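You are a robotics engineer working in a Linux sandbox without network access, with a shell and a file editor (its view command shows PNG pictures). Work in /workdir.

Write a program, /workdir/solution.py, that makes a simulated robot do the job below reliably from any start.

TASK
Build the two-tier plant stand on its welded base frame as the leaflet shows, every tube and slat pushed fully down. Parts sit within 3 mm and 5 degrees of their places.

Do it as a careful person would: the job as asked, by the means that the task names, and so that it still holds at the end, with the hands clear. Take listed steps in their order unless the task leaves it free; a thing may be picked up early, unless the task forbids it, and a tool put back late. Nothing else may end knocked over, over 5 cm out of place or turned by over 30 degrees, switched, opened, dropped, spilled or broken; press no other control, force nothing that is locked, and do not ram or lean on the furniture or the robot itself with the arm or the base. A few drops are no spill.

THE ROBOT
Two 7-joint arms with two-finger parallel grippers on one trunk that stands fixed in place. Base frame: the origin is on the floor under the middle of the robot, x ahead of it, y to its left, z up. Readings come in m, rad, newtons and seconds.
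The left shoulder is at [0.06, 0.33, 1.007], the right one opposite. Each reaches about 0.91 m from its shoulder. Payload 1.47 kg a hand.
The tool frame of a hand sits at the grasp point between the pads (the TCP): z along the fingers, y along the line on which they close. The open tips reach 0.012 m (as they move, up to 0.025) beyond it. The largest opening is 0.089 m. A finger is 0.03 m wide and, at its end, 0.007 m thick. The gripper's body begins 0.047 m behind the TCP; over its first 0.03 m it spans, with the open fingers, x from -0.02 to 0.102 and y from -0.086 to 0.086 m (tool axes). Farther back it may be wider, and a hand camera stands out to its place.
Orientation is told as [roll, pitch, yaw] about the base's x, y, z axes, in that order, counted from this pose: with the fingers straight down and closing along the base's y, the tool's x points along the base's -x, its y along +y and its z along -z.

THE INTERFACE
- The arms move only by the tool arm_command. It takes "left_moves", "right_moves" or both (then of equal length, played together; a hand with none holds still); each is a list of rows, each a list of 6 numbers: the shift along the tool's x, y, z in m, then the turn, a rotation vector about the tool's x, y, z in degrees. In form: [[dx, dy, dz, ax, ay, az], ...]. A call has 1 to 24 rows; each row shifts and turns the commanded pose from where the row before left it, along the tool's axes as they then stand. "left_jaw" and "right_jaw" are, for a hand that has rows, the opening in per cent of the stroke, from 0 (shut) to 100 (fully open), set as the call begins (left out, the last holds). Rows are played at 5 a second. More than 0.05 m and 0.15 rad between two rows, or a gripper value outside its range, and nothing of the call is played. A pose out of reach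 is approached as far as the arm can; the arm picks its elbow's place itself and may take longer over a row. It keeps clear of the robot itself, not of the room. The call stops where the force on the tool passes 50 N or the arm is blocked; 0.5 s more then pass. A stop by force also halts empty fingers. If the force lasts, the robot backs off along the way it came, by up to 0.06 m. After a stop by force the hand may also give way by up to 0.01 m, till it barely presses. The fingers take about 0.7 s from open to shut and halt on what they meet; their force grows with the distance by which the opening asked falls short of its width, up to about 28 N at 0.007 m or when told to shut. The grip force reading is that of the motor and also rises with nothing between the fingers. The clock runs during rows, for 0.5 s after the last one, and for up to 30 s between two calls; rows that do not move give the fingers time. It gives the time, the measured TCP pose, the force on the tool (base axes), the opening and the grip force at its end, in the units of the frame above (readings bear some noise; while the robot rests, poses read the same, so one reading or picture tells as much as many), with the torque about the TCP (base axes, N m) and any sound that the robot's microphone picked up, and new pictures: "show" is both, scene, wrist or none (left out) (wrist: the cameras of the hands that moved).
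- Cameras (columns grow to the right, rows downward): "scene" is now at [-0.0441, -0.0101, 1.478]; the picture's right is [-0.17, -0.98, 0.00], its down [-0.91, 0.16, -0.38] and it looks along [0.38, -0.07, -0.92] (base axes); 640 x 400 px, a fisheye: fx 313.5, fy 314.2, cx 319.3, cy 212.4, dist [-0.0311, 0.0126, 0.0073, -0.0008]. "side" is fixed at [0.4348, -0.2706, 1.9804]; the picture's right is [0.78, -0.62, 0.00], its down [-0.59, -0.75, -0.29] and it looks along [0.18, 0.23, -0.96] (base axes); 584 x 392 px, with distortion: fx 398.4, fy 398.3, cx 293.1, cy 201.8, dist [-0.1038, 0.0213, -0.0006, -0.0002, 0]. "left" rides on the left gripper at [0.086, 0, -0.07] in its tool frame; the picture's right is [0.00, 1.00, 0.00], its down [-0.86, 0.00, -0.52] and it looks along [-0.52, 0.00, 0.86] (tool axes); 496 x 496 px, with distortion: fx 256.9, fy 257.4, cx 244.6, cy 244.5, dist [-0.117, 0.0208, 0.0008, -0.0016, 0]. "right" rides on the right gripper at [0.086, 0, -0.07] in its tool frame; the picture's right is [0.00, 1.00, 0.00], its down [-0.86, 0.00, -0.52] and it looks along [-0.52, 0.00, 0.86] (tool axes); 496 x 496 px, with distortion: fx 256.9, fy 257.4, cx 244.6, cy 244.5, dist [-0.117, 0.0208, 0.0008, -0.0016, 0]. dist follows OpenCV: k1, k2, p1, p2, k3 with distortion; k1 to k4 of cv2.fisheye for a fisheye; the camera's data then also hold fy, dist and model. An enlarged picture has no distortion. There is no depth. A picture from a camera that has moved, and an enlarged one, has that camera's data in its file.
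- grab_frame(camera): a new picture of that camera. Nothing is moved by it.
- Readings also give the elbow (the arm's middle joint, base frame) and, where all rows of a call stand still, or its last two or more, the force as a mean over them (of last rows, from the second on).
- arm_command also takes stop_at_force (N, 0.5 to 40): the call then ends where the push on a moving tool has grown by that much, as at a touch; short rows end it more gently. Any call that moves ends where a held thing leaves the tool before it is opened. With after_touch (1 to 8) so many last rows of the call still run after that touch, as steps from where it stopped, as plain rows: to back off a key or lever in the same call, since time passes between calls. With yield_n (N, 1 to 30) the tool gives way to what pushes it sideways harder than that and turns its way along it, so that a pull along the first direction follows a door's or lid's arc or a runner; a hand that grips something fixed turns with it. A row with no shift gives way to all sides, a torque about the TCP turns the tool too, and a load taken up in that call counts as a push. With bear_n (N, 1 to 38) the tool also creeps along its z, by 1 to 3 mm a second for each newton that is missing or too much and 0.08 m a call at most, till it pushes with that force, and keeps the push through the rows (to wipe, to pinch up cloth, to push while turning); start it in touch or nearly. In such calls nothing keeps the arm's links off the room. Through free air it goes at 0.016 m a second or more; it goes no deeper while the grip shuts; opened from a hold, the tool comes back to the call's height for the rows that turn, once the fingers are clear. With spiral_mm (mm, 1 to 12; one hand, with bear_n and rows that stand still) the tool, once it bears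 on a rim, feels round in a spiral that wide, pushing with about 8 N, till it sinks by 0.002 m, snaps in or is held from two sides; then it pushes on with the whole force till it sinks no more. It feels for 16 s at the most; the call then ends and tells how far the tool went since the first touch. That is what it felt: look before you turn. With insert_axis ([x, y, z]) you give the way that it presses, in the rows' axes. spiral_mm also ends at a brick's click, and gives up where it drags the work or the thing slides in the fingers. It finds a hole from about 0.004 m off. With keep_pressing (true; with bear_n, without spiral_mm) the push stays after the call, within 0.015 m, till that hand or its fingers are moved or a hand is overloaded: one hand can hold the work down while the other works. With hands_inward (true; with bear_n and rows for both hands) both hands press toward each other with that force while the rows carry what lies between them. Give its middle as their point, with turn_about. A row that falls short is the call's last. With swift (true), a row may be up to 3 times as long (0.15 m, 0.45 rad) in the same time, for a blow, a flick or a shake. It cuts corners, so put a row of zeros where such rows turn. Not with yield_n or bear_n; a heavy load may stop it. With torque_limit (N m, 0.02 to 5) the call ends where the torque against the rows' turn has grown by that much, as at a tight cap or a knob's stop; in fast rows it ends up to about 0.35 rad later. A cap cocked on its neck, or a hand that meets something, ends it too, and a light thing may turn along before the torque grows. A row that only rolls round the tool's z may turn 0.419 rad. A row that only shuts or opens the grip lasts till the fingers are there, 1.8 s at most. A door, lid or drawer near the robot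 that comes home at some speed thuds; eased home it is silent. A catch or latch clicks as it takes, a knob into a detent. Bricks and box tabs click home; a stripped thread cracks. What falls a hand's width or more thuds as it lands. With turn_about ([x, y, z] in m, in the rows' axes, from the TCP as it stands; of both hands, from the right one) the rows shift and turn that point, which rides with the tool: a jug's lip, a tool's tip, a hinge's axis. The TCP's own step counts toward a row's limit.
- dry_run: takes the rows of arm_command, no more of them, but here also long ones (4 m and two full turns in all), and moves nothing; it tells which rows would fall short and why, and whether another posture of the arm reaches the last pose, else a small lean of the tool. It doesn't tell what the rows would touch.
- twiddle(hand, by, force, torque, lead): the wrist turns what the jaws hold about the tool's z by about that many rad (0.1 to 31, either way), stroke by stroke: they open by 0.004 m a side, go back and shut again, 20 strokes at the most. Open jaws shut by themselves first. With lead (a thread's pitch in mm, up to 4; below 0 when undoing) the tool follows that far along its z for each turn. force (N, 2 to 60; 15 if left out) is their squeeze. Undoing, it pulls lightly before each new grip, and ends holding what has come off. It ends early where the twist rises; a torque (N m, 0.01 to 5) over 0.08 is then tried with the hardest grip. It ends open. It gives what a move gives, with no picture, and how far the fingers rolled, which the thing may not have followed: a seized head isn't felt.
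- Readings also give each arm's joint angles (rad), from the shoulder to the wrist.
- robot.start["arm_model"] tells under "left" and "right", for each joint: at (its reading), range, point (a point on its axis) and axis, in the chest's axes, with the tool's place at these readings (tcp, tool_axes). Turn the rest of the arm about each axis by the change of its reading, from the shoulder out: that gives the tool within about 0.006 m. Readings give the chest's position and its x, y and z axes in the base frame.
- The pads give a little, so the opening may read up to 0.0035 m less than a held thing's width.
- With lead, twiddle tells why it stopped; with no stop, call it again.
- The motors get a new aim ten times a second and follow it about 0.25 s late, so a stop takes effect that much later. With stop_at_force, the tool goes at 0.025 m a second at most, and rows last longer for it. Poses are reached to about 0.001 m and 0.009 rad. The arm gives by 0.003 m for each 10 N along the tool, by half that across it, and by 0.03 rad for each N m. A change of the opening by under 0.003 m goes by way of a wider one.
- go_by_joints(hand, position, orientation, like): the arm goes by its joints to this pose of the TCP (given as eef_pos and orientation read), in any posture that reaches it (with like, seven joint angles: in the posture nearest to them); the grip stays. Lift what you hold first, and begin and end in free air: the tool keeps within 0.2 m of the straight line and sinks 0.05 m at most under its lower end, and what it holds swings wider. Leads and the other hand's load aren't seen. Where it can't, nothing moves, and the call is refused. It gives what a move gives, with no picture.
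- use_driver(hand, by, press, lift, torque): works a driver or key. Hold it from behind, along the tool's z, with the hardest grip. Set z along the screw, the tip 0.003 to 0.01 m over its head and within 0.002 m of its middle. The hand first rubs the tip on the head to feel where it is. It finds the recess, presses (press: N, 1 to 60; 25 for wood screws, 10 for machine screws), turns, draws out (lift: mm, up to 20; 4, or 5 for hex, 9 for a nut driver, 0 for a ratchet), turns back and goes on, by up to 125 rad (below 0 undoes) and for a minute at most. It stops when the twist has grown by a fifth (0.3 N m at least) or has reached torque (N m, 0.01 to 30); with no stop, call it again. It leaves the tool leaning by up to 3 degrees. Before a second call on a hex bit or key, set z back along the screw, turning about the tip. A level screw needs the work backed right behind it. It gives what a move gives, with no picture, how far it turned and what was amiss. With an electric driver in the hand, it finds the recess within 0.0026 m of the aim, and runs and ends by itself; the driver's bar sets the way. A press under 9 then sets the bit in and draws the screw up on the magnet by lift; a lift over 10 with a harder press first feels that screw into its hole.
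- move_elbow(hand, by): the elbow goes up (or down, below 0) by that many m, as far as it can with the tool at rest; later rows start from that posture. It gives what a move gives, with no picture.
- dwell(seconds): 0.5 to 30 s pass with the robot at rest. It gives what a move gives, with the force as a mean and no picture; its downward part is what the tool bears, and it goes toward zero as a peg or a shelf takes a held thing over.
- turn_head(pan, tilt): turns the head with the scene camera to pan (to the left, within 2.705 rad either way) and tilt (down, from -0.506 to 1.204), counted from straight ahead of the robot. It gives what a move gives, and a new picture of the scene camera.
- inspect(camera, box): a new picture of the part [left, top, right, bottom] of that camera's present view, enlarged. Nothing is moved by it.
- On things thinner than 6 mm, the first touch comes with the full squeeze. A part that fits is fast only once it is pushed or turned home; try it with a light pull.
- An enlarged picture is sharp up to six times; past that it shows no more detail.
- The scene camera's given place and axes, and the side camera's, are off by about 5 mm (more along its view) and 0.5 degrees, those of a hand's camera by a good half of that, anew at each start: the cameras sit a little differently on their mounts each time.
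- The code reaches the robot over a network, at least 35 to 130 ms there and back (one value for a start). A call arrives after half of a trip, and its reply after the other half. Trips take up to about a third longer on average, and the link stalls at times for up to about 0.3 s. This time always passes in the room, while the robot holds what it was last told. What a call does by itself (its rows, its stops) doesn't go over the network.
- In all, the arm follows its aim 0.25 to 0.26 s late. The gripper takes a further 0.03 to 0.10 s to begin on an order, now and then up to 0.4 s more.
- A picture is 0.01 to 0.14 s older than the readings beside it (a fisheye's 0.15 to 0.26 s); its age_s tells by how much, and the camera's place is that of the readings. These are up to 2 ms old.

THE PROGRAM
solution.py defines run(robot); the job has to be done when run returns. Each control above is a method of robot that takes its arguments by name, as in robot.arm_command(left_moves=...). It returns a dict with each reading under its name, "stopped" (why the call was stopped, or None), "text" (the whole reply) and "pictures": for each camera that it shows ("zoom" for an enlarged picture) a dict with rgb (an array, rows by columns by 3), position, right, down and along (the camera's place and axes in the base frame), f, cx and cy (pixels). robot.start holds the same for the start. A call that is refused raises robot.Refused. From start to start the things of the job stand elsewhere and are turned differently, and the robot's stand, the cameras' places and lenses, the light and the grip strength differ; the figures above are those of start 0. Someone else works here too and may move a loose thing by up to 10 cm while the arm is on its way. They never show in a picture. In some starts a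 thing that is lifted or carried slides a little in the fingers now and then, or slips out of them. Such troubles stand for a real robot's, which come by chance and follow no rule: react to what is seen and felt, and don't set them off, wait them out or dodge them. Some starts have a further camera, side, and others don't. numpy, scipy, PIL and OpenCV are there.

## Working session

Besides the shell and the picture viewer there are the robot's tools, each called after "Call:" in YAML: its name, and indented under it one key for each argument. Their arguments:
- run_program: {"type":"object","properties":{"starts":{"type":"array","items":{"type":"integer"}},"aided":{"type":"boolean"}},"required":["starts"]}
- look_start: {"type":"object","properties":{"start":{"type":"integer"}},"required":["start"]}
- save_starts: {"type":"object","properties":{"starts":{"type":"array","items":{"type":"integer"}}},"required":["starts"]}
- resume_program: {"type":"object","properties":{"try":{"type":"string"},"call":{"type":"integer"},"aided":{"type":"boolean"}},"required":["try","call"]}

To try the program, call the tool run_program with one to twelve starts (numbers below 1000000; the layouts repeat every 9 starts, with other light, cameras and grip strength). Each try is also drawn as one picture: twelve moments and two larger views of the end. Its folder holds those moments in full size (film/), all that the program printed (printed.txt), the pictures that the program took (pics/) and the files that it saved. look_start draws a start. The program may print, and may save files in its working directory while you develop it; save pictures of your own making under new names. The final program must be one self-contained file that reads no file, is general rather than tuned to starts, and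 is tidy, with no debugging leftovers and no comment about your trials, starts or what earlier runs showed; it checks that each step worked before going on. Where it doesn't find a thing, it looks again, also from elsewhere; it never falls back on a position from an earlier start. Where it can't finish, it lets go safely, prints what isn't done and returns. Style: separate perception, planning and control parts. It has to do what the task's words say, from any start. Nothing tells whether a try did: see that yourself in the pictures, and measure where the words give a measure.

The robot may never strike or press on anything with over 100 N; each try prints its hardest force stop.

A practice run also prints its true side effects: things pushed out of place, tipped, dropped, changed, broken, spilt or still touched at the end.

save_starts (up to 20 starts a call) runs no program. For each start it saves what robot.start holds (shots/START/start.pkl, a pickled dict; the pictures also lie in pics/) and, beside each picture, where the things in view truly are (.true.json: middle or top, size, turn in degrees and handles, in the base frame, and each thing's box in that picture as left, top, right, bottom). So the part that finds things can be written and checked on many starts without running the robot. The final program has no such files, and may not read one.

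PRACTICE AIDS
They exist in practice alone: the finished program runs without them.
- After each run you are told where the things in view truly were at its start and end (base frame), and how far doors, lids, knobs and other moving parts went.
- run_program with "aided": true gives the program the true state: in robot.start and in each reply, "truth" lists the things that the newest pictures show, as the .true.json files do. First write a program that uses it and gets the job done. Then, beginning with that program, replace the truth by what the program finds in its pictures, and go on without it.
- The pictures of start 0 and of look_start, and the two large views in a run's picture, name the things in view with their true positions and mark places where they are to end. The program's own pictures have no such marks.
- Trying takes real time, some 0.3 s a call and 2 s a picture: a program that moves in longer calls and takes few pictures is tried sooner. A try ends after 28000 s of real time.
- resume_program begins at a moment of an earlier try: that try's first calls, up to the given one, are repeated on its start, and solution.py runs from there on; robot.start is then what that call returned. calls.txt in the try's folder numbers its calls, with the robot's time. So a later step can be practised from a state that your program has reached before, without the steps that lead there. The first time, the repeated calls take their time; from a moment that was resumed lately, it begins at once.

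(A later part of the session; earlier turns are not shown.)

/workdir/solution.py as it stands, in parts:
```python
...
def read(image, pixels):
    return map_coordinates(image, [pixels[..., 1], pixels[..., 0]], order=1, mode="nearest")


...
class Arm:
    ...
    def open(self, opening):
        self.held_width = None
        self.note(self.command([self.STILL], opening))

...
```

```bash
cd /workdir && cat src/c_planning.py src/d_control.py
```

```text
# ======================================================================================================================
# Planning
# ======================================================================================================================

class Kinematics:
    """The joints of one arm, from the model that the robot gives."""

    EASY = np.array([0, 0.6, 0, 1.6, 0, 0.6, 0])
    WEIGHTS = np.array([1, 1, 1, 1, 1, 1, 0.3])
    HAND_LENGTH, WRIST_OFFSET, ARM_LENGTH = 0.247, 0.076, 0.649

    def __init__(self, start, hand):
        model = start["arm_model"][hand]
        chest = shift(*start["chest position"])
        chest[:3, :3] = np.array(start["chest axes"]).T
        tool = shift(*model["tcp"])
        tool[:3, :3] = np.array(model["tool_axes"]).T
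        self.tool = chest @ tool
        self.zero, self.limits = np.array(model["at"]), np.array(model["range"]).T + [[0.12], [-0.12]]
        self.points = apply(chest, np.array(model["point"]))
        self.axes = unit(np.array(model["axis"]) @ chest[:3, :3].T)

    def forward(self, joints):
        """The tool's pose, and a point on each joint's axis with that axis."""
        pose, points, axes = np.eye(4), np.empty((7, 3)), np.empty((7, 3))
        for i, angle in enumerate(joints - self.zero):
            points[i], axes[i] = apply(pose, self.points[i]), pose[:3, :3] @ self.axes[i]
            step = np.eye(4)
            step[:3, :3] = cv2.Rodrigues(self.axes[i] * angle)[0]
            step[:3, 3] = self.points[i] - step[:3, :3] @ self.points[i]
            pose = pose @ step
        return pose @ self.tool, points, axes

    def slack(self, tools):
        """How much nearer the shoulder the wrist can be than at full stretch, for one tool pose or many."""
        fingers = tools[..., :3, 2]
        reach = tools[..., :3, 3] - self.HAND_LENGTH * fingers - self.points[0]
        along = (reach * fingers).sum(-1)
        across = np.sqrt(np.maximum((reach * reach).sum(-1) - along ** 2, 0))
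        return self.ARM_LENGTH - np.hypot(along, across - self.WRIST_OFFSET)

    def descend(self, goal, joints):
        """Joint angles that reach the goal, found from the given ones and drawn toward an easy posture, or None."""
        for rounds_left in range(70, -1, -1):
            pose, points, axes = self.forward(joints)
            error = np.r_[goal[:3, 3] - pose[:3, 3], 0.2 * cv2.Rodrigues(goal[:3, :3] @ pose[:3, :3].T)[0].ravel()]
            jacobian = np.r_[np.cross(axes, pose[:3, 3] - points).T, 0.2 * axes.T]
            solver = jacobian.T @ np.linalg.inv(jacobian @ jacobian.T + 1e-4 * np.eye(6))
            ease = (self.EASY - joints) * self.WEIGHTS * (0.15 if rounds_left > 20 else 0)
            step = solver @ (error - jacobian @ ease) + ease
            joints = np.clip(joints + step * min(1, 0.35 / (np.abs(step).max() + 1e-9)), *self.limits)
        return joints if np.linalg.norm(error) < 0.001 else None

    def posture(self, goal):
        """An easy posture for the goal that keeps the arm off the walls, or None."""
        if self.slack(goal) < 0.003:
            return None
        for wrist in ((0, 0.6, 0), (0, 0.6, 2.4), (0, 0.6, -2.4), (1.4, 1, 0), (-1.4, 1, 0), (0, -0.8, 0)):
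            joints = self.descend(goal, np.r_[self.EASY[:4], wrist])
            if joints is not None and np.abs(joints - self.EASY)[[0, 2]].max() < 1.5:
                if np.abs(self.spine(joints)[:, 1]).max() < WORK_SIDE - ARM_RADIUS:
                    return joints
        return None

    def spine(self, joints):
        """Points along the arm from the elbow to the wrist."""
        points = self.forward(joints)[1]
        return np.r_[np.linspace(points[3], points[4], 8), np.linspace(points[4], points[6], 3)]


ARM_RADIUS = 0.06
Grasp = namedtuple("Grasp", "pose width cost")
Target = namedtuple("Target", "pose slot cost")
Access = namedtuple("Access", "tool opening way")
Move = namedtuple("Move", "hand part grasp pick target")


@cache
def gripper_points(opening):
    """Points on the gripper at an opening, and the room that each should keep."""
    points = surface_points(gripper_shape(opening), 0.006)
    return points, np.interp(points[:, 2], [-0.11, -0.03, 0], [0.008, 0.004, 0.0005])


@cache
def part_points(shape):
    return surface_points(shape, 0.008)


@cache
def grasps(shape):
    """The ways to grip a part across its length, as tool poses in the part's frame."""
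    pad = np.array(list(product(np.linspace(-FINGER_HALF_WIDTH, FINGER_HALF_WIDTH, 16), [0],
                                np.linspace(-0.02, FINGER_REACH, 24))))
    if shape is TUBE:
        leans, offsets, usual = (-60, -52, -45, -30, -15, 0, 15, 30), (0.036, 0.02, 0), -60
    else:
        leans, offsets, usual = (30, 20, 38, 10, 45, 0, 55, -15, -30), (0, 0.02, -0.02, 0.045, -0.045), 30
    found = []
    for lean, offset, overlap, roll in product(leans, offsets, (0.007, -0.002), (0, 90, 180, 270)):
        width, height = 2 * shape.half[[1, 2] if roll % 180 == 0 else [2, 1]]
        tool = hand_pose((0, 0, 0), 0, lean)
        tool[2, 3] = -height / 2 - overlap - apply(tool, pad)[:, 2].min()
        touching = apply(tool, pad)
        tool[0, 3] = offset - touching[np.abs(touching[:, 2]) < height / 2, 0].mean()
        tool = turn(X, roll) @ tool
        room = distances(apply(tool, gripper_points(round(width + 0.005, 4))[0]), [Body(shape, np.eye(4))]).min()
        cost = abs(lean - usual) / 40 + abs(offset - offsets[0]) / 0.03 + 0.3 * (overlap < 0)
        if room > 0.002:
            found += [Grasp(half @ tool, round(width, 4), cost) for half in HALF_TURNS]
    return found


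def keep_out(scene):
    """The walls at the sides, and the back of the table, where the leaflet stands."""
    walls = [box((0.7, side * (WORK_SIDE + 0.1), 1), (1.4, 0.2, 2), NOTHING) for side in SIDES]
    return Body(Shape("bounds", walls + [box((1.11, 0, scene.height), (0.4, 0.57, 0.54), NOTHING)]), np.eye(4))


def is_clear(tools, points, margins, bodies):
    """Whether points that ride with the tool keep their margins from the bodies at all these tool poses."""
    for tool in tools:
        placed = apply(tool, points)
        centre, radius = (placed.max(0) + placed.min(0)) / 2, np.linalg.norm(np.ptp(placed, axis=0)) / 2
        for body in bodies:
            beyond = np.abs(apply(inverse(body.pose), centre) - body.shape.boxes[:, :3]) - body.shape.boxes[:, 3:6]
            near = body.shape.boxes[np.linalg.norm(np.maximum(beyond, 0), axis=1) < radius + np.max(margins)]
            if len(near) and (distances(placed, [Body(Shape("near", near), body.pose)]) < margins).any():
                return False
    return True


def along(tool, way, lengths):
    return [shift(*(way * length)) @ tool for length in lengths]


class Planner:
    """Chooses hands, grasps and paths that are within reach and clear of everything known."""

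    WAY_LENGTH = 0.06

    def __init__(self, start, scene):
        self.scene = scene
        self.arms = {hand: Kinematics(start, hand) for hand in HANDS}

    def obstacles(self, *left_out):
        return self.scene.bodies(*left_out) + [keep_out(self.scene)]

    def strain(self, hand, tools):
        """How awkward tool poses are for a hand; infinite where they plainly can't be taken."""
        slack = self.arms[hand].slack(tools)
        outward = SIDES[HANDS.index(hand)]
        corners = np.array([(0.102, 0, -0.047), (0, 0.05, -0.04), (0, -0.05, -0.04), (0, 0, FINGER_REACH)])
        lowest = (tools[..., 2, :3] @ corners.T).min(-1) + tools[..., 2, 3]
        cost = (np.maximum(0.04 - slack, 0) * 25 + np.maximum(tools[..., 2, 2] + 0.75, 0)
                + np.maximum(-tools[..., 0, 0], 0) + np.maximum(-tools[..., 2, 0], 0)
                + np.maximum(outward * tools[..., 1, 2], 0) + np.maximum(-outward * tools[..., 1, 3], 0) * 3)
        return np.where((slack > 0.012) & (tools[..., 2, 2] < 0.2) & (lowest > self.scene.height), cost, np.inf)

    def access(self, hand, tool, width, obstacles):
        """The opening and the way by which the hand can come to a gripping pose and leave it, or None."""
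        closing = tool[:3, 1]
        ways = ([unit(Z - closing[2] * closing)] if abs(closing[2]) < 0.8 else []) + [-tool[:3, 2]]
        if not is_clear([tool], *gripper_points(round(width + 0.006, 4)), obstacles):
            return None
        for way, extra in product(ways, (0.016, 0.01, 0.006)):
            opening = round(width + extra, 4)
            path = along(tool, way, np.linspace(0, self.WAY_LENGTH, 6))
            if is_clear(path, *gripper_points(opening), obstacles) and self.arms[hand].slack(path[-1]) > 0.005:
                joints = self.arms[hand].posture(tool)
                if joints is None or distances(self.arms[hand].spine(joints), obstacles[:-1]).min() < ARM_RADIUS:
                    return None
                return Access(tool, opening, way)
        return None

    def pick(self, hand, part, grasp):
        """The Access for taking a part with a grasp and lifting it, or None."""
        obstacles = self.obstacles(part)
        tool = part.pose @ grasp.pose
        access = self.access(hand, tool, grasp.width, obstacles)
        if access and is_clear(along(tool, Z, (0.02, 0.04)), *gripper_points(grasp.width), obstacles):
            return access
        return None

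    def place(self, hand, part, grasp, target):
        """The Access for setting a held part down on a target from above and letting it go, or None."""
        obstacles = self.obstacles(part)
        tool = target.pose @ grasp.pose
        lowering = along(tool, Z, (0.0, 0.02, 0.04))
        if self.arms[hand].slack(lowering[-1]) < 0.005 or not is_clear(lowering, *gripper_points(grasp.width), obstacles):
            return None
        others = [other for other in self.scene.loose if other is not part]
        if not is_clear(along(target.pose, Z, (0.0, 0.02, 0.04)), part_points(part.shape), 0.002, others):
            return None
        return self.access(hand, tool, grasp.width, obstacles)

    def slot_targets(self, slots):
        return [Target(self.scene.frame.pose @ slot.pose @ symmetry, slot, 1.5 * rank)
                for rank, slot in enumerate(slots) for symmetry in slot.shape.symmetries]

    def best_move(self, parts, targets):
        """The easiest way to bring one of the parts to one of the targets with a single grasp, or None."""
        options = grasps(parts[0].shape)
        poses, costs = np.array([grasp.pose for grasp in options]), np.array([grasp.cost for grasp in options])
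        picking = np.array([[self.strain(hand, part.pose @ poses) + self.reluctance(part) for part in parts]
                            for hand in HANDS])
        placing = np.array([[self.strain(hand, target.pose @ poses) + target.cost for target in targets]
                            for hand in HANDS])
        total = picking[:, :, None] + placing[:, None] + costs
        picks, places = {}, {}
        for _ in range(2500):
            h, p, t, g = np.unravel_index(total.argmin(), total.shape)
            if np.isinf(total[h, p, t, g]):
                break
            hand, part = HANDS[h], parts[p]
            if (h, p, g) not in picks:
                picks[h, p, g] = self.pick(hand, part, options[g])
            if not picks[h, p, g]:
                total[h, p, :, g] = np.inf
            elif self.place(hand, part, options[g], targets[t]):
                return Move(hand, part, options[g], picks[h, p, g], targets[t])
            else:
                total[h, p, t, g] = np.inf
        return None

    def reluctance(self, part):
        """Parts that lie on or by the stand go first, then the nearer ones."""
        offset = np.abs(apply(inverse(self.scene.frame.pose), part.position))
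        return -6.0 if offset[0] < CORNER_X + 0.04 and offset[1] < CORNER_Y + 0.03 else 2 * offset[1] + 2 * part.position[0]

    def resting_places(self, part):
        """Free places on the table for a part, each as its pose at rest and the Targets that lead to that."""
        shape, scene = part.shape, self.scene
        attitudes = {SLAT: [np.eye(4)], TUBE: [turn(Y, -90), np.eye(4)], RAIL: [turn(X, 90), turn(X, -90)]}[shape]
        spots = product((0.68, 0.62, 0.75), (0.24, -0.24, 0.3, -0.3, 0.37, -0.37, 0.44, -0.44), (0, 45, -45, 90))
        obstacles = self.obstacles(part)[1:]
        for (x, y, yaw), attitude in product(sorted(spots, key=lambda spot: (abs(spot[2]), abs(spot[1]))), attitudes):
            rest = lowered(Body(shape, shift(x, y) @ turn(Z, yaw) @ attitude), scene.height)
            on_table = apply(rest, part_points(shape))[:, 0].min() > scene.front + 0.04
            if on_table and is_clear([rest], part_points(shape), 0.03, obstacles):
                tilts = (0, 45, -45) if shape is SLAT else (0,)
                poses = [(lowered(Body(shape, rest @ turn(X, tilt)), scene.height + 0.007 * (tilt != 0)), abs(tilt) / 15)
                         for tilt in tilts]
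                yield rest, [Target(pose @ symmetry, None, cost) for pose, cost in poses for symmetry in shape.symmetries]

    def set_aside(self, part, slots=None):
        """A move that puts a part on a free place, from which one of the slots can be filled if any are given."""
        for tries, (rest, targets) in enumerate(self.resting_places(part)):
            if tries > 30:
                break
            move = self.best_move([part], targets)
            if move and slots:
                now, part.pose = part.pose, rest
                onward = self.best_move([part], self.slot_targets(slots))
                part.pose = now
                move = onward and move
            if move:
                return move
        return None

    def next_move(self, slots):
        """The move that fills one of the slots, or else brings a part to where that can be done; or None."""
        parts = sorted((part for part in self.scene.loose if part.shape is slots[0].shape), key=self.reluctance)
        if not parts:
            return None
        for choice in ([parts[:1]] if self.reluctance(parts[0]) < 0 else []) + [parts]:
            move = self.best_move(choice, self.slot_targets(slots)) or self.set_aside(choice[0], slots)
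            if move:
                return move
        return None

    def route(self, hand, start, goal, points, margin):
        """Poses above the start and the goal between which the points that ride with the tool pass over everything."""
        obstacles = self.scene.bodies()
        lowest, route = max(start[2, 3], goal[2, 3]), None
        for height in np.arange(lowest, max(lowest + 0.01, self.scene.height + 0.4), 0.02):
            ends = [shift(z=height - pose[2, 3]) @ pose for pose in (start, goal)]
            if route and min(self.arms[hand].slack(end) for end in ends) < 0.003:
                break
            route = ends
            distance, angle = gap(*ends)
            path = [between(*ends, share) for share in np.linspace(0, 1, 2 + int((distance + 0.12 * angle) / 0.02))]
            if is_clear(path, points, margin, obstacles) and is_clear(path[1:-1], points, 0.0, [keep_out(self.scene)]):
                break
        return route

    def inspection_pose(self, hand, tool, part):
        """A tool pose near the given one at which a held upright hangs over bare table and shows its lower end."""
        things = self.scene.bodies()[1:]
        offsets = sorted(product(np.arange(-0.06, 0.07, 0.015), repeat=2), key=lambda offset: np.hypot(*offset))
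        for offset in offsets:
            moved = shift(*offset, 0)
            eye, foot = apply(moved @ tool, np.array([0.086, 0, -0.07])), apply(moved, part.position - TUBE.half[0] * Z)
            behind = foot + (foot - eye) * (self.scene.height - foot[2]) / (foot[2] - eye[2])
            if (behind[0] > self.scene.front + 0.03 and distances(np.linspace(foot, behind, 5), things).min() > 0.022
                    and self.arms[hand].slack(moved @ tool) > 0.008
                    and is_clear([moved @ tool], *gripper_points(BAR), things)):
                return moved @ tool
        return tool

    def building_place(self):
        """The frame's pose for building, near enough for the hands to lie along the slats, and what is in the way."""
        now, options = self.scene.frame.pose, []
        points = apply(shift(z=0.001), part_points(FRAME))
        holder = self.scene.holder
        roomy = 0.0 if holder is None else np.sign(holder.position[1]) * min(abs(holder.position[1]) - 0.22, 0)
        for y in sorted(np.arange(-0.025, 0.026, 0.005), key=lambda y: abs(y - roomy)):
            goal = shift(BUILDING_DISTANCE, y, self.scene.height)
            path = [between(now, goal, share) for share in np.linspace(0.2, 1, 5)]
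            options.append((goal, [body for body in self.scene.others()[1:] if not is_clear(path, points, 0.008, [body])]))
        return min(options, key=lambda option: len(option[1]))


BUILDING_DISTANCE = 0.655


# ======================================================================================================================
# Control
# ======================================================================================================================

class Setback(Exception):
    """Something didn't go as planned, and the scene has to be looked over."""


class Arm:
    """Moves one arm and checks each reply."""

    FINGERS_DOWN = np.diag([-1.0, 1.0, -1.0])
    STILL = [0.0] * 6

    def __init__(self, robot, hand):
        self.robot, self.hand = robot, hand
        self.mount = np.zeros(6)
        self.held_width = None
        self.note(robot.start)

    def note(self, reply):
        """Takes the readings of a reply; whether the call ended at a touch that it was asked to feel for."""
        self.tool = shift(*reply[f"{self.hand}_eef_pos"])
        self.tool[:3, :3] = Rotation.from_euler("xyz", reply[f"{self.hand}_orientation"]).as_matrix() @ self.FINGERS_DOWN
        self.opening = reply[f"{self.hand}_grip_width"]
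        self.joints = np.array(reply[f"{self.hand}_joint angles"])
        stopped = reply["stopped"] or ""
        if self.held_width and ("left the tool" in stopped or self.opening < self.held_width / 2):
            self.held_width = None
            raise Setback(f"the part slipped out of the {self.hand} hand")
        if "blocked" in stopped or "passed its limit" in stopped:
            raise Setback(f"the {self.hand} arm was stopped: {stopped}")
        return bool(stopped)

    def command(self, rows, opening=None, **options):
        options[f"{self.hand}_moves"] = rows
        if opening is not None:
            options[f"{self.hand}_jaw"] = float(np.clip(100 * opening / STROKE, 0, 100))
        try:
            return self.robot.arm_command(**options)
        except self.robot.Refused as refusal:
            raise Setback(f"the {self.hand} arm refused a move: {refusal}") from None

    def move(self, goal, step=0.03, touch=None):
        """Goes straight to the goal, by so much a row; with a touch force, whether it ended at such a touch."""
        distance, angle = gap(self.tool, goal)
        count = int(max(distance / step, angle / 0.11)) + 1
        poses = [between(self.tool, goal, share) for share in np.linspace(0, 1, count + 1)]
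        rows = [(twist_of(inverse(a) @ b) / [1, 1, 1, DEGREE, DEGREE, DEGREE]).tolist() for a, b in zip(poses, poses[1:])]
        options = {"stop_at_force": touch} if touch else {}
        return any(self.note(self.command(rows[first:first + 24], **options)) for first in range(0, count, 24))

    def glide(self, goal, touch=6):
        """A short move close to things, which mustn't meet any."""
        if self.move(goal, 0.005, touch):
            raise Setback(f"the {self.hand} hand touched something on its way")

    def settle(self, goal):
        """Takes out what is left of the way to the goal."""
        for _ in range(3):
            distance, angle = gap(self.tool, goal)
            if distance < 0.0005 and angle < 0.005:
                return
            self.glide(goal)
        distance, angle = gap(self.tool, goal)
        if distance > 0.004 or angle > 0.04:
            raise Setback(f"the {self.hand} hand can't take its pose")

    def swing(self, goal, posture):
        """Goes to the goal by the joints, into the given posture; whether the robot took that on."""
        orientation = Rotation.from_matrix(goal[:3, :3] @ self.FINGERS_DOWN).as_euler("xyz")
        try:
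            self.note(self.robot.go_by_joints(hand=self.hand, position=goal[:3, 3].tolist(),
                                              orientation=orientation.tolist(), like=posture.tolist()))
        except self.robot.Refused:
            return False
        return True

    def open(self, opening):
        self.held_width = None
        self.note(self.command([self.STILL], opening))

    def grip(self, width):
        """Shuts the fingers on a part of that width."""
        self.note(self.command([self.STILL], 0))
        if not -0.004 < self.opening - width < 0.003:
            raise Setback(f"the {self.hand} hand shut to {self.opening * 1000:.0f} mm instead of {width * 1000:.0f} mm")
        self.held_width = width

    def feel_down(self, force):
        """Bears down and feels round until what the hand holds sinks in."""
        down = (-self.tool[2, :3]).tolist()
        self.note(self.command([self.STILL] * 3, bear_n=force, spiral_mm=5, insert_axis=down))

    def look(self):
        reply = self.command([self.STILL] * 2, show="wrist")
        self.note(reply)
        return View(self.hand, reply["pictures"][self.hand], self.tool, self.opening, self.mount)
```

```bash
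cd /workdir && cat src/e_job.py dev/debug.py dev/build.sh dev/off.py
```

```text
# ======================================================================================================================
# The job
# ======================================================================================================================

class Builder:
    """Works through the leaflet, and looks the table over after every setback."""

    MAX_SETBACKS = 25

    def __init__(self, robot):
        self.scene = Scene()
        self.planner = Planner(robot.start, self.scene)
        self.arms = {hand: Arm(robot, hand) for hand in HANDS}
        self.active = None
        self.surveys = 0
        self.home = None

    # ---------------------------------------------------------------------------------------------------- getting about

    def over_table(self, hand, x, y, height, heading, lean):
        """A tool pose that is mirrored for the right hand."""
        side = SIDES[HANDS.index(hand)]
        return hand_pose((x, side * y, self.scene.height + height), side * heading, lean)

    def waiting_pose(self, hand):
        return self.over_table(hand, 0.54, 0.37, 0.32, 0, 35)

    def use(self, hand):
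        """The arm for the next piece of work, after the other one has made room."""
        if self.active not in (None, hand):
            self.travel(self.arms[self.active], self.waiting_pose(self.active))
        self.active = hand
        return self.arms[hand]

    def travel(self, arm, goal, load=None):
        """Goes up, over and down to the goal. A load is the held part, posed in the tool's frame."""
        kinematics = self.planner.arms[arm.hand]
        points = gripper_points(round(arm.opening, 2))[0]
        if load:
            points = np.r_[points, apply(load.pose, part_points(load.shape))]
        posture = kinematics.posture(goal)
        change = 0 if posture is None else np.abs(posture - arm.joints).max()
        by_joints = change > (1.6 if load else 0.5)
        above_start, above_goal = self.planner.route(arm.hand, arm.tool, goal, points, 0.06 if by_joints else 0.02)
        if gap(arm.tool, above_start)[0] > 0.003:
            arm.move(above_start)
        if not (by_joints and arm.swing(above_goal, posture)):
            arm.move(above_goal)
        if gap(above_goal, goal)[0] > 0.003:
            arm.move(goal)
        distance, angle = gap(arm.tool, goal)
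        if distance > 0.02 or angle > 0.1:
            raise Setback(f"the {arm.hand} hand fell short of its goal")

    def unfold(self):
        """Brings both hands from wherever they start to their waiting poses."""
        for hand in reversed(HANDS):
            arm, goal = self.arms[hand], self.waiting_pose(hand)
            if not arm.swing(goal, self.planner.arms[hand].posture(goal)):
                arm.move(goal)

    # ---------------------------------------------------------------------------------------------------------- looking

    def look_from(self, hand, poses):
        arm, views = self.use(hand), []
        for pose in poses:
            if self.planner.arms[hand].slack(pose) > 0.01:
                self.travel(arm, pose)
                if arm.opening > 0.002:
                    arm.open(0)
                views.append(arm.look())
        return views

    def overview(self):
        """Views of the whole table, from other places each time."""
        dx, dy = ((0, 0), (0.03, -0.04), (-0.03, 0.03), (0.04, 0.03), (-0.02, -0.05))[self.surveys % 5]
        spots = [(0.56, 0.33, 0.29, 0, 35), (0.7, 0.36, 0.26, 0, 25), (0.6, 0.12, 0.29, 0, 35)]
        if self.scene.seated:
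            spots[2:] = [(0.72, 0.14, 0.28, -20, 30), (0.54, 0.08, 0.27, 0, 45)]
        self.surveys += 1
        return [view for hand in sorted(HANDS, key=lambda hand: hand != self.active)
                for view in self.look_from(hand, [self.over_table(hand, x + dx, y + dy, *rest) for x, y, *rest in spots])]

    def first_look(self):
        """Finds the frame, and by it the table's height and the errors of the camera mounts; then the parts."""
        scene, views = self.scene, self.overview()
        pose = first_sight(views, scene)
        if pose is None:
            raise Setback("the base frame isn't to be seen")
        scene.frame = Body(FRAME, pose)
        x, y = pose[:2, 3]
        close = []
        for hand in sorted(HANDS, key=lambda hand: hand != self.active):
            side = SIDES[HANDS.index(hand)]
            close += self.look_from(hand, [self.over_table(hand, x + dx, side * y + dy, *rest) for dx, dy, *rest in
                                           ((-0.055, 0, 0.18, 0, 22), (-0.065, 0.07, 0.18, -90, 30), (-0.095, 0.02, 0.19, -20, 55))])
        calibration = calibrate(views + close, scene)
        if calibration is None:
            scene.frame = None
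            raise Setback("the views of the base frame don't agree")
        mounts, scene.frame.pose = calibration
        for view in views + close:
            view.remount(mounts[view.hand])
        for hand, arm in self.arms.items():
            arm.mount = mounts[hand]
        scene.height, self.home = scene.frame.position[2], scene.frame.pose
        scene.front = table_front(views, scene)
        take_stock(views, scene)

    def survey(self):
        if not self.scene.frame:
            self.first_look()
        elif not take_stock(self.overview(), self.scene):
            raise Setback("the stand isn't to be seen")

    # ------------------------------------------------------------------------------------------------- moving the frame

    def bring_frame(self):
        """Draws the frame by its near bar to where the hands can lie along the slats."""
        scene = self.scene
        goal, in_the_way = self.planner.building_place()
        for part in in_the_way:
            move = part in scene.loose and self.planner.set_aside(part)
            if move:
                return self.carry_out(move)
        arm, hold = self.use("left"), hand_pose((-CORNER_X, 0, 0.034), -90, 30)
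        self.travel(arm, shift(z=0.09) @ scene.frame.pose @ hold)
        arm.open(0.04)
        if not update_stand([arm.look()], scene, scene.others(), NUDGED):
            raise Setback("the base frame isn't where it was")
        tool = scene.frame.pose @ hold
        arm.move(shift(z=0.04) @ tool)
        arm.settle(shift(z=0.04) @ tool)
        arm.glide(tool)
        arm.grip(BAR)
        grip = inverse(scene.frame.pose) @ arm.tool
        stuck = arm.move(goal @ grip, 0.005, touch=20)
        scene.frame.pose = levelled(arm.tool @ inverse(grip), scene.height)
        arm.open(0.04)
        arm.move(shift(z=0.09) @ arm.tool)
        if not update_stand([arm.look()], scene, scene.others(), NUDGED) or stuck:
            raise Setback("the base frame didn't come along")

    def put_back(self):
        """Pushes the finished stand by its near bar back to where the frame stood."""
        scene = self.scene
        length = self.home[0, 3] - scene.frame.position[0]
        path = along(scene.frame.pose, X, np.linspace(0, length, 5))
        if length < 0.02 or not is_clear(path, part_points(scene.stand().shape), 0.003, scene.others()[1:]):
            return
        arm, lean = self.use("left"), 60
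        reach = FINGER_REACH * np.sin(lean * DEGREE) + FINGER_HALF_WIDTH * np.cos(lean * DEGREE)
        touching = scene.frame.pose @ hand_pose((-CORNER_X - BAR / 2 - reach, 0, 0.024), 0, lean)
        before = shift(-0.015) @ touching
        self.travel(arm, shift(-0.03, 0, 0.04) @ before)
        arm.open(0.06)
        arm.glide(before)
        arm.move(shift(length) @ touching, 0.005, touch=25)
        scene.frame.pose = shift(max(arm.tool[0, 3] - touching[0, 3], 0)) @ scene.frame.pose
        arm.move(shift(-0.04) @ arm.tool, 0.01)

    # ------------------------------------------------------------------------------------------------- handling a part

    def pick_up(self, arm, move):
        """Takes the part after a close look at it; its pose in the tool's frame."""
        scene, part, access = self.scene, move.part, move.pick
        above = along(access.tool, access.way, [Planner.WAY_LENGTH])[0]
        self.travel(arm, above)
        arm.open(access.opening)
        found = fit(part, [arm.look()], scene.bodies(part), RESTING)
        if found.missed > 0.4 or gap(found.pose, part.pose)[0] > 0.008:
            raise Setback(f"the {part.shape.name} isn't where it was")
        part.pose = found.pose
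        tool = part.pose @ move.grasp.pose
        near = along(tool, access.way, [0.035])[0]
        arm.glide(near)
        arm.settle(near)
        if arm.move(tool, 0.005, touch=5) and gap(arm.tool, tool)[0] > 0.004:
            raise Setback(f"the fingers met something beside the {part.shape.name}")
        arm.grip(move.grasp.width)
        held = twist_of(inverse(tool) @ arm.tool) * [1, 0, 1, 0, 1, 0]
        scene.loose.remove(part)
        if arm.move(shift(z=0.035) @ arm.tool, 0.005, touch=20):
            raise Setback(f"the {part.shape.name} is caught")
        return Body(part.shape, inverse(move.grasp.pose @ motion(held)))

    def check_load(self, arm, load):
        """Looks how the part lies in the hand now; the view, and whether it showed that."""
        view = arm.look()
        found = fit_in_hand(load.shape, arm.tool @ load.pose, view, self.scene)
        if found.quality > GOOD_FIT:
            load.pose = inverse(arm.tool) @ found.pose
        return view, found.quality > GOOD_FIT

    def choose_target(self, arm, load, targets):
        """The first of the targets that the part can be brought to as it lies in the hand, with its Access."""
        grasp, part = Grasp(inverse(load.pose), round(arm.held_width, 4), 0), Body(load.shape, arm.tool @ load.pose)
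        for target in targets:
            if np.isfinite(self.planner.strain(arm.hand, target.pose @ grasp.pose)):
                access = self.planner.place(arm.hand, part, grasp, target)
                if access:
                    return target, access
        return None, None

    def seat(self, arm, load, target):
        """Lines the part up over its pins or plugs and pushes it down; whether it went home."""
        scene, slot = self.scene, target.slot
        place = inverse(scene.frame.pose) @ target.pose

        def tool_at(height):
            return shift(z=height) @ scene.frame.pose @ place @ inverse(load.pose)

        for attempt in range(3):
            hover = tool_at(slot.depth + 0.012)
            if load.shape is TUBE:
                hover = self.planner.inspection_pose(arm.hand, hover, Body(TUBE, hover @ load.pose))
            if attempt == 0:
                self.travel(arm, shift(z=0.015) @ hover, load)
            arm.move(hover, 0.005, touch=6)
            view, _ = self.check_load(arm, load)
            if not update_stand([view], scene, scene.others() + [Body(load.shape, arm.tool @ load.pose)]):
                return False
            if not self.choose_target(arm, load, [target._replace(pose=scene.frame.pose @ place)])[0]:
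                return False
            if load.shape is TUBE:
                arm.move(tool_at(slot.depth + 0.012), 0.01)
            if not arm.move(tool_at(slot.depth + 0.004), 0.005, touch=6):
                arm.settle(tool_at(slot.depth + 0.004))
            arm.move(tool_at(-0.008), 0.003, touch=12)
            if 0.003 < arm.tool[2, 3] - tool_at(0)[2, 3] < slot.depth + 0.004:
                arm.feel_down(18)
            if arm.tool[2, 3] - tool_at(0)[2, 3] < 0.003:
                return True
            arm.move(shift(z=tool_at(slot.depth + 0.012)[2, 3] - arm.tool[2, 3]) @ arm.tool, 0.005)
        return False

    def let_go(self, arm, access):
        arm.open(min(access.opening, arm.held_width + 0.01))
        arm.move(along(arm.tool, access.way, [0.02])[0], 0.006)
        arm.move(along(arm.tool, access.way, [Planner.WAY_LENGTH - 0.01])[0], 0.02)

    def set_down(self, arm, load, targets):
        """Lays the held part on the first free place that suits the grip."""
        target, access = self.choose_target(arm, load, targets)
        if not target:
            raise Setback(f"there is no place to put the {load.shape.name}")
        self.travel(arm, shift(z=0.025) @ access.tool, load)
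        arm.move(shift(z=-0.002) @ access.tool, 0.004, touch=5)
        self.let_go(arm, access)

    def carry_out(self, move):
        """Takes one part to the stand, or to a better place on the table."""
        scene, arm = self.scene, self.use(move.hand)
        load = self.pick_up(arm, move)
        self.check_load(arm, load)
        if move.target.slot:
            targets = [move.target] + self.planner.slot_targets(scene.open_slots())
            target, access = self.choose_target(arm, load, targets)
            if target and self.seat(arm, load, target):
                self.let_go(arm, access)
                scene.seated.append(target.slot)
                view = arm.look()
                update_stand([view], scene, scene.others())
                found, error = misplacement(target.slot, [view], scene)
                if found.missed > 0.5 or error > 0.007:
                    raise Setback(f"{target.slot.name} doesn't look seated")
                return print(f"{target.slot.name} is in place")
        part = Body(load.shape, arm.tool @ load.pose)
        spare = (target for _, targets in self.planner.resting_places(part) for target in targets)
        self.set_down(arm, load, spare if move.target.slot else [move.target, *spare])
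        raise Setback(f"the {load.shape.name} was put down, to be taken anew")

    # ---------------------------------------------------------------------------------------------------- the whole job

    def back_off(self):
        """Lowers whatever is still held until it rests, lets go, and takes the hand up."""
        if self.active:
            arm = self.arms[self.active]
            if arm.held_width:
                arm.move(shift(z=self.scene.height + 0.02 - arm.tool[2, 3]) @ arm.tool, 0.005, touch=5)
            if 0.002 < arm.opening < STROKE / 2:
                arm.open(arm.opening + 0.007)
            way = Z if abs(arm.tool[2, 1]) < 0.8 else -arm.tool[:3, 2]
            arm.move(along(arm.tool, way, [0.05])[0], 0.005, touch=15)

    def advance(self):
        """Does the next thing that is to be done."""
        scene, slots = self.scene, self.scene.open_slots()
        offset = scene.frame.position[:2] - (BUILDING_DISTANCE, 0)
        if not scene.seated and (np.abs(offset) > (0.012, 0.035)).any():
            return self.bring_frame()
        move = self.planner.next_move(slots)
        if not move:
            raise Setback(f"no part is to be had for {slots[0].name}")
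        self.carry_out(move)

    def build(self):
        """Goes on until a last look shows the stand complete, or until too much has gone wrong."""
        setbacks, returned = 0, False
        self.unfold()
        while setbacks < self.MAX_SETBACKS:
            try:
                if setbacks:
                    self.back_off()
                self.survey()
                while self.scene.open_slots():
                    self.advance()
                if not returned:
                    returned = True
                    self.put_back()
                self.survey()
                if not self.scene.open_slots():
                    return True
                raise Setback("the last look shows a part out of place")
            except Setback as setback:
                print(f"setback: {setback}")
                setbacks += 1
        return False

    def withdraw(self, done):
        try:
            if not done:
                self.back_off()
            for hand, arm in self.arms.items():
                self.travel(arm, self.waiting_pose(hand))
        except Setback as setback:
            print(f"the hands may not be clear: {setback}")


def run(robot):
    builder = Builder(robot)
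    done = builder.build()
    builder.withdraw(done)
    if done:
        print("the plant stand is built")
    else:
        print("not done:", ", ".join(slot.name for slot in SLOTS if slot not in builder.scene.seated) or "the last check")


# ---- development recorder (not part of the final program)
import pickle as _pickle, time as _time, traceback as _tb
np.set_printoptions(precision=1, suppress=True, linewidth=200)
_LOG = None
_NOW = [0, 0.0]
def _log(*a):
    _LOG.write('%4d %6.1f ' % tuple(_NOW) + ' '.join(str(x) for x in a) + '\n'); _LOG.flush()
def _show(P, Q=None):
    if Q is None: return np.r_[P[:3, 3] * 1000, twist_of(P)[3:] / DEGREE]
    return np.r_[(P[:3, 3] - Q[:3, 3]) * 1000, twist_of(P @ inverse(Q))[3:] / DEGREE]
def _o(T): return (round(np.degrees(np.arctan2(T[1, 0], T[0, 0]))), round(np.degrees(np.arccos(np.clip(-T[2, 2], -1, 1)))), round(np.degrees(np.arcsin(np.clip(T[2, 1], -1, 1)))))
class _Rec:
    def __init__(s, robot):
        s._r = robot; s.start = robot.start; s.Refused = robot.Refused; s._f = open('rec.pkl', 'wb'); s._put('start', {}, robot.start)
    def _put(s, name, kw, r):
        if isinstance(r, dict): r = dict(r, pictures={k: {a: b for a, b in p.items() if a != 'rgb'} for k, p in r.get('pictures', {}).items()})
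        _pickle.dump((name, kw, r), s._f); s._f.flush()
    def __getattr__(s, name):
        def call(**kw):
            try: r = getattr(s._r, name)(**kw)
            except s.Refused as e:
                s._put(name, kw, str(e)); _NOW[0] += 1; _log('REFUSED', name, str(e)[:200]); raise
            s._put(name, kw, r); _NOW[0] += 1; _NOW[1] = r.get('time', _NOW[1])
            extra = [l for l in r['text'].split('\n') if any(w in l for w in ('sound', 'heard', 'thud', 'click', 'leant', 'out of reach', 'spiral', 'felt'))]
            if r['stopped'] or extra: _log('  reply', name, {k: v for k, v in kw.items() if not k.endswith('moves')} if name == 'arm_command' else '', (r['stopped'] or '')[:90], [x[:160] for x in extra if x[:20] not in (r['stopped'] or '')], r.get('left_force'), r.get('right_force'))
            return r
        return call
def _wrap(owner, name, after):
    old = owner[name] if isinstance(owner, dict) else getattr(owner, name)
    def new(*a, **k):
        t = _time.process_time(); r = old(*a, **k); after(r, _time.process_time() - t, *a); return r
    if isinstance(owner, dict): owner[name] = new
    else: setattr(owner, name, new)
_G = globals()
_wrap(_G, 'take_stock', lambda r, t, v, sc: _log('STOCK', r, '%.1fs' % t, 'frame', _show(sc.frame.pose), 'holder', sc.holder and _show(sc.holder.pose)[[0, 1, 5]], 'seated', len(sc.seated), ''.join('\n                 %s %s x%s z%s' % (b.shape.name, b.position * 1000, np.round(b.pose[:3, 0] * 10), np.round(b.pose[:3, 2] * 10)) for b in sc.loose)))
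_wrap(_G, 'calibrate', lambda r, t, *a: _log('CALIB', r and (r[0]['left'] * 1000, r[0]['right'] * 1000, _show(r[1]))))
_wrap(_G, 'identify', lambda r, t, sh, p, lv, *a: _log('  ident', sh.name, lv, _show(p), '->', _show(r.pose), 'q%.2f' % r.quality) if not lv or r.quality < 0.8 else None)
_wrap(_G, 'fit_in_hand', lambda r, t, sh, p, v, sc: _log('  inhand', sh.name, (lambda w: np.r_[w[:3] * 1000, w[3:] / DEGREE])(twist_of(inverse(v.tool) @ r.pose @ inverse(p) @ v.tool)), 'q%.2f m%.2f' % (r.quality, r.missed), np.sqrt(np.diag(r.covariance))[[0, 2, 4]] * [1000, 1000, 57]))
_wrap(_G, 'update_stand', lambda r, t, v, sc, *a: _log('  stand', r, _show(sc.frame.pose)[[0, 1, 5]]))
_wrap(_G, 'misplacement', lambda r, t, slot, v, sc: _log('  placed?', slot.name, _show(r[0].pose, sc.frame.pose @ slot.pose), 'q%.2f m%.2f e%.1f' % (r[0].quality, r[0].missed, r[1] * 1000)) if slot in sc.seated or r[0].quality > 0.5 else None)
_wrap(Planner, 'next_move', lambda m, t, *a: _log('MOVE', m and (m.hand, m.part.shape.name, m.part.position * 1000, _o(m.pick.tool), m.pick.opening, '->', m.target.slot.name if m.target.slot else m.target.pose[:3, 3] * 1000, _o(m.target.pose @ m.grasp.pose), round(m.grasp.cost, 2)), '%.1fs' % t))
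_wrap(Builder, 'seat', lambda r, t, b, arm, load, tg: _log('  seat', r, _show(arm.tool @ load.pose, tg.pose)))
_wrap(Arm, 'feel_down', lambda r, t, *a: _log('  SPIRAL'))
_wrap(Arm, 'swing', lambda r, t, arm, g, q: _log('  swing', arm.hand, r, np.round(arm.joints, 1), np.round(q, 1)) if np.abs(arm.joints - q).max() > 0.5 else None)
_print, _run = print, run
def print(*a):
    _log('PRINT', *a)
    if 'in place' not in a[0]: _print(*a)
def run(robot):
    global _LOG
    _LOG = open('log.txt', 'w')
    try: _run(_Rec(robot))
    except Exception:
        _log(_tb.format_exc()); raise
    finally: _log('cpu', _time.process_time())
#!/bin/sh
cd /workdir
cat src/[a-e]_*.py > /tmp/sol.py
cp /tmp/sol.py dev/sol.py
if [ "$1" = debug ]; then cat /tmp/sol.py dev/debug.py $2 > solution.py; elif [ "$1" = final ]; then cp /tmp/sol.py solution.py; fi
import sys, pickle, time; sys.path.insert(0,'/workdir/dev')
import sol; from sol import *
from mont import mont, P
np.set_printoptions(precision=2,suppress=True,linewidth=170)
def toolpose(r,h):
    T=shift(*r[h+'_eef_pos']); T[:3,:3]=Rotation.from_euler('xyz',r[h+'_orientation']).as_matrix()@np.diag([-1.,1,-1]); return T
def mkview(r,mounts=None):
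    h=[k for k in r['pictures'] if k in('left','right')][0]
    return View(h,r['pictures'][h],toolpose(r,h),r[h+'_grip_width'],np.zeros(6) if mounts is None else mounts[h])
def draw(view,bodies,others=(),scale=2,crop=None):
    b=view.red-view.warmth; im=np.clip(np.dstack([view.red,(view.red+b)/2,b]),0,255).astype(np.uint8)
    im=cv2.resize(im,None,fx=scale,fy=scale,interpolation=cv2.INTER_CUBIC)
    for B in bodies:
        oth=[o for o in list(others)+list(bodies) if o is not B]
        E=edge_points(B.shape); pts=visible_edges(B,E,view,oth)[0]
        if not len(pts): continue
        off=np.arange(-2.5,2.6,.5); c,s,k=edge_profiles(B,E,[view],oth,B.pose,off); f,v=nearest_edges(c,off)
        for uv,ok in zip(view.project(pts),v&(np.abs(f)<1)):
            cv2.circle(im,tuple(int(t) for t in np.rint(((uv+.5)*scale-.5)*16)),16,(0,255,0) if ok else (255,0,0),-1,cv2.LINE_AA,4)
    return im
def truthbodies(T):
    out=[]
    for t in T:
        c=np.array(t.get('centre',[0,0,0]))
        if t['name']=='wooden slat': out.append(Body(SLAT,shift(c[0],c[1],0.7475)@turn(Z,t['yaw'])))
        if t['name']=='upright tube': out.append(Body(TUBE,shift(*c)@turn(Z,t['yaw']+90)@turn(Y,-90)))
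        if t['name']=='top rail': out.append(Body(RAIL,shift(c[0],c[1],0.782)@turn(Z,t['yaw']+90)))
    return out
```

```bash
cd /workdir && dev/build.sh debug && python -c "import ast;ast.parse(open('solution.py').read())"
```

```text
(no output)
```

Call:
run_program:
  starts: [0,2,5]
  aided: true

```text
start 0: the program ran to its end; ended at 937 s after 575 calls; force stops 0; side effects: none; picture: runs/007_start0/film.png
truly, at the start (base frame, m): upright tube middle [0.569, -0.203, 0.808], turned -89.0 degrees; upright tube middle [0.57, -0.267, 0.808], turned -89.0 degrees; upright tube middle [0.621, -0.202, 0.808], turned -89.0 degrees; upright tube middle [0.622, -0.266, 0.808], turned -89.0 degrees; top rail middle [0.737, -0.201, 0.776], turned -89.0 degrees; top rail middle [0.738, -0.265, 0.776], turned -89.0 degrees; wooden slat middle [0.677, 0.187, 0.747], turned 2.0 degrees; wooden slat middle [0.75, 0.253, 0.747], turned -7.0 degrees; wooden slat middle [0.74, 0.324, 0.747], turned 2.0 degrees; wooden slat middle [0.732, 0.39, 0.747], turned 0.0 degrees; wooden slat middle [0.855, 0.456, 0.747], turned -7.0 degrees; wooden slat middle [0.729, -0.338, 0.747], turned -2.0 degrees; wooden slat middle [0.738, -0.426, 0.747], turned -8.0 degrees; workshop door middle [-0.001, -0.727, 1.023], turned to 0.0 degrees (shut 0.0, open 95.0); welded base frame middle [0.755, 0.0, 0.764], turned -90.0 degrees
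truly, at the end (base frame, m): upright tube middle [0.757, 0.102, 0.824], turned -88.0 degrees; upright tube middle [0.597, 0.096, 0.824], turned 2.0 degrees; upright tube middle [0.764, -0.098, 0.824], turned -88.0 degrees; upright tube middle [0.604, -0.103, 0.824], turned -88.0 degrees; top rail middle [0.678, 0.099, 0.888], turned -88.0 degrees; top rail middle [0.684, -0.101, 0.888], turned -88.0 degrees; wooden slat middle [0.727, 0.001, 0.771], turned -88.0 degrees; wooden slat middle [0.681, 0.0, 0.771], turned -88.0 degrees; wooden slat middle [0.635, -0.003, 0.771], turned -88.0 degrees; wooden slat middle [0.704, 0.0, 0.911], turned -88.0 degrees; wooden slat middle [0.612, -0.002, 0.911], turned -88.0 degrees; wooden slat middle [0.749, 0.002, 0.911], turned 92.0 degrees; wooden slat middle [0.658, -0.002, 0.911], turned 92.0 degrees; wooden parts holder middle [0.691, -0.234, 0.751], turned -89.0 degrees
truly, parts that move: workshop door turns from 0 (shut) to 95 (open) degrees: 0 at the start, 0 to 0 on the way, 0 at the end
setback: the part slipped out of the left hand
setback: the upright was put down, to be taken anew
setback: there is no place to put the slat
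setback: no part is to be had for upright 3
the plant stand is built

start 2: the program ran to its end; ended at 894 s after 549 calls; force stops 0; side effects: none; picture: runs/007_start2/film.png
truly, at the start (base frame, m): upright tube middle [0.565, -0.207, 0.808], turned -91.0 degrees; upright tube middle [0.564, -0.271, 0.808], turned -91.0 degrees; upright tube middle [0.617, -0.208, 0.808], turned -91.0 degrees; upright tube middle [0.616, -0.272, 0.808], turned -91.0 degrees; top rail middle [0.733, -0.211, 0.776], turned -91.0 degrees; top rail middle [0.732, -0.275, 0.776], turned -91.0 degrees; wooden slat middle [0.758, 0.172, 0.747], turned -12.0 degrees; wooden slat middle [0.753, 0.245, 0.747], turned -1.0 degrees; wooden slat middle [0.717, 0.315, 0.747], turned -6.0 degrees; wooden slat middle [0.75, 0.379, 0.747], turned -3.0 degrees; wooden slat middle [0.707, 0.446, 0.747], turned -8.0 degrees; wooden slat middle [0.795, -0.345, 0.747], turned -1.0 degrees; wooden slat middle [0.644, -0.426, 0.747], turned 9.0 degrees; workshop door middle [0.0, -0.727, 1.023], turned to 0.0 degrees (shut 0.0, open 95.0)
truly, at the end (base frame, m): upright tube middle [0.742, 0.101, 0.824], turned -90.0 degrees; upright tube middle [0.742, -0.1, 0.824], turned -180.0 degrees; upright tube middle [0.582, -0.1, 0.824], turned -90.0 degrees; upright tube middle [0.581, 0.1, 0.824], turned -90.0 degrees; top rail middle [0.662, 0.1, 0.888], turned -90.0 degrees; top rail middle [0.662, -0.1, 0.888], turned -90.0 degrees; wooden slat middle [0.708, 0.001, 0.771], turned -90.0 degrees; wooden slat middle [0.661, 0.0, 0.771], turned -90.0 degrees; wooden slat middle [0.615, 0.001, 0.771], turned -90.0 degrees; wooden slat middle [0.684, 0.0, 0.911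], turned -90.0 degrees; wooden slat middle [0.593, 0.0, 0.911], turned -90.0 degrees; wooden slat middle [0.639, 0.001, 0.911], turned 90.0 degrees; wooden slat middle [0.73, 0.001, 0.911], turned 90.0 degrees; wooden parts holder middle [0.686, -0.242, 0.751], turned -91.0 degrees
truly, parts that move: workshop door turns from 0 (shut) to 95 (open) degrees: 0 at the start, 0 to 0 on the way, 0 at the end
setback: the slat was put down, to be taken anew
setback: the upright was put down, to be taken anew
the plant stand is built

start 5: the program ran to its end; ended at 1851 s after 1045 calls; force stops 0; side effects: none; picture: runs/007_start5/film.png
truly, at the start (base frame, m): upright tube middle [0.623, -0.21, 0.808], turned -88.0 degrees; upright tube middle [0.625, -0.274, 0.808], turned -88.0 degrees; upright tube middle [0.674, -0.208, 0.808], turned -88.0 degrees; upright tube middle [0.677, -0.272, 0.808], turned -88.0 degrees; top rail middle [0.79, -0.203, 0.776], turned -88.0 degrees; top rail middle [0.793, -0.267, 0.776], turned -88.0 degrees; wooden slat middle [0.658, 0.171, 0.747], turned 6.0 degrees; wooden slat middle [0.718, 0.25, 0.747], turned -7.0 degrees; wooden slat middle [0.694, 0.316, 0.747], turned 0.0 degrees; wooden slat middle [0.753, 0.382, 0.747], turned 1.0 degrees; wooden slat middle [0.742, 0.486, 0.747], turned -24.0 degrees; wooden slat middle [0.775, -0.344, 0.747], turned 4.0 degrees; wooden slat middle [0.66, -0.429, 0.747], turned -15.0 degrees; workshop door middle [-0.001, -0.727, 1.023], turned to 0.0 degrees (shut 0.0, open 95.0); welded base frame middle [0.755, 0.0, 0.764], turned -90.0 degrees
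truly, at the end (base frame, m): upright tube middle [0.834, 0.101, 0.75], turned -90.0 degrees; upright tube middle [0.578, 0.1, 0.824], turned 1.0 degrees; upright tube middle [0.738, 0.1, 0.824], turned -180.0 degrees; upright tube middle [0.738, -0.099, 0.824], turned 90.0 degrees; top rail middle [0.792, -0.203, 0.776], turned -88.0 degrees; top rail middle [0.793, -0.267, 0.776], turned -88.0 degrees; wooden slat middle [0.704, 0.001, 0.771], turned -90.0 degrees; wooden slat middle [0.658, 0.0, 0.771], turned -90.0 degrees; wooden slat middle [0.612, 0.001, 0.771], turned -90.0 degrees; wooden slat middle [0.753, 0.382, 0.747], turned 1.0 degrees; wooden slat middle [0.742, 0.486, 0.747], turned -24.0 degrees; wooden slat middle [0.775, -0.344, 0.747], turned 4.0 degrees; wooden slat middle [0.66, -0.429, 0.747], turned -15.0 degrees; wooden parts holder middle [0.746, -0.237, 0.751], turned -88.0 degrees
truly, parts that move: workshop door turns from 0 (shut) to 95 (open) degrees: 0 at the start, 0 to 0 on the way, 0 at the end
setback: the upright isn't where it was
setback: upright 1 doesn't look seated
setback: upright 3 doesn't look seated
setback: the upright was put down, to be taken anew
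setback: the left hand fell short of its goal
setback: the fingers met something beside the upright
setback: the left hand fell short of its goal
setback: no part is to be had for upright 4
setback: no part is to be had for upright 4
setback: no part is to be had for upright 4
setback: no part is to be had for upright 4
setback: no part is to be had for upright 4
setback: no part is to be had for upright 4
setback: no part is to be had for upright 4
setback: no part is to be had for upright 4
setback: no part is to be had for upright 4
setback: no part is to be had for upright 4
setback: no part is to be had for upright 4
setback: no part is to be had for upright 4
setback: no part is to be had for upright 4
setback: no part is to be had for upright 4
setback: no part is to be had for upright 4
setback: no part is to be had for upright 4
setback: no part is to be had for upright 4
setback: no part is to be had for upright 4
not done: upright 4, top rail 1, top rail 2, top slat 1, top slat 2, top slat 3, top slat 4
```

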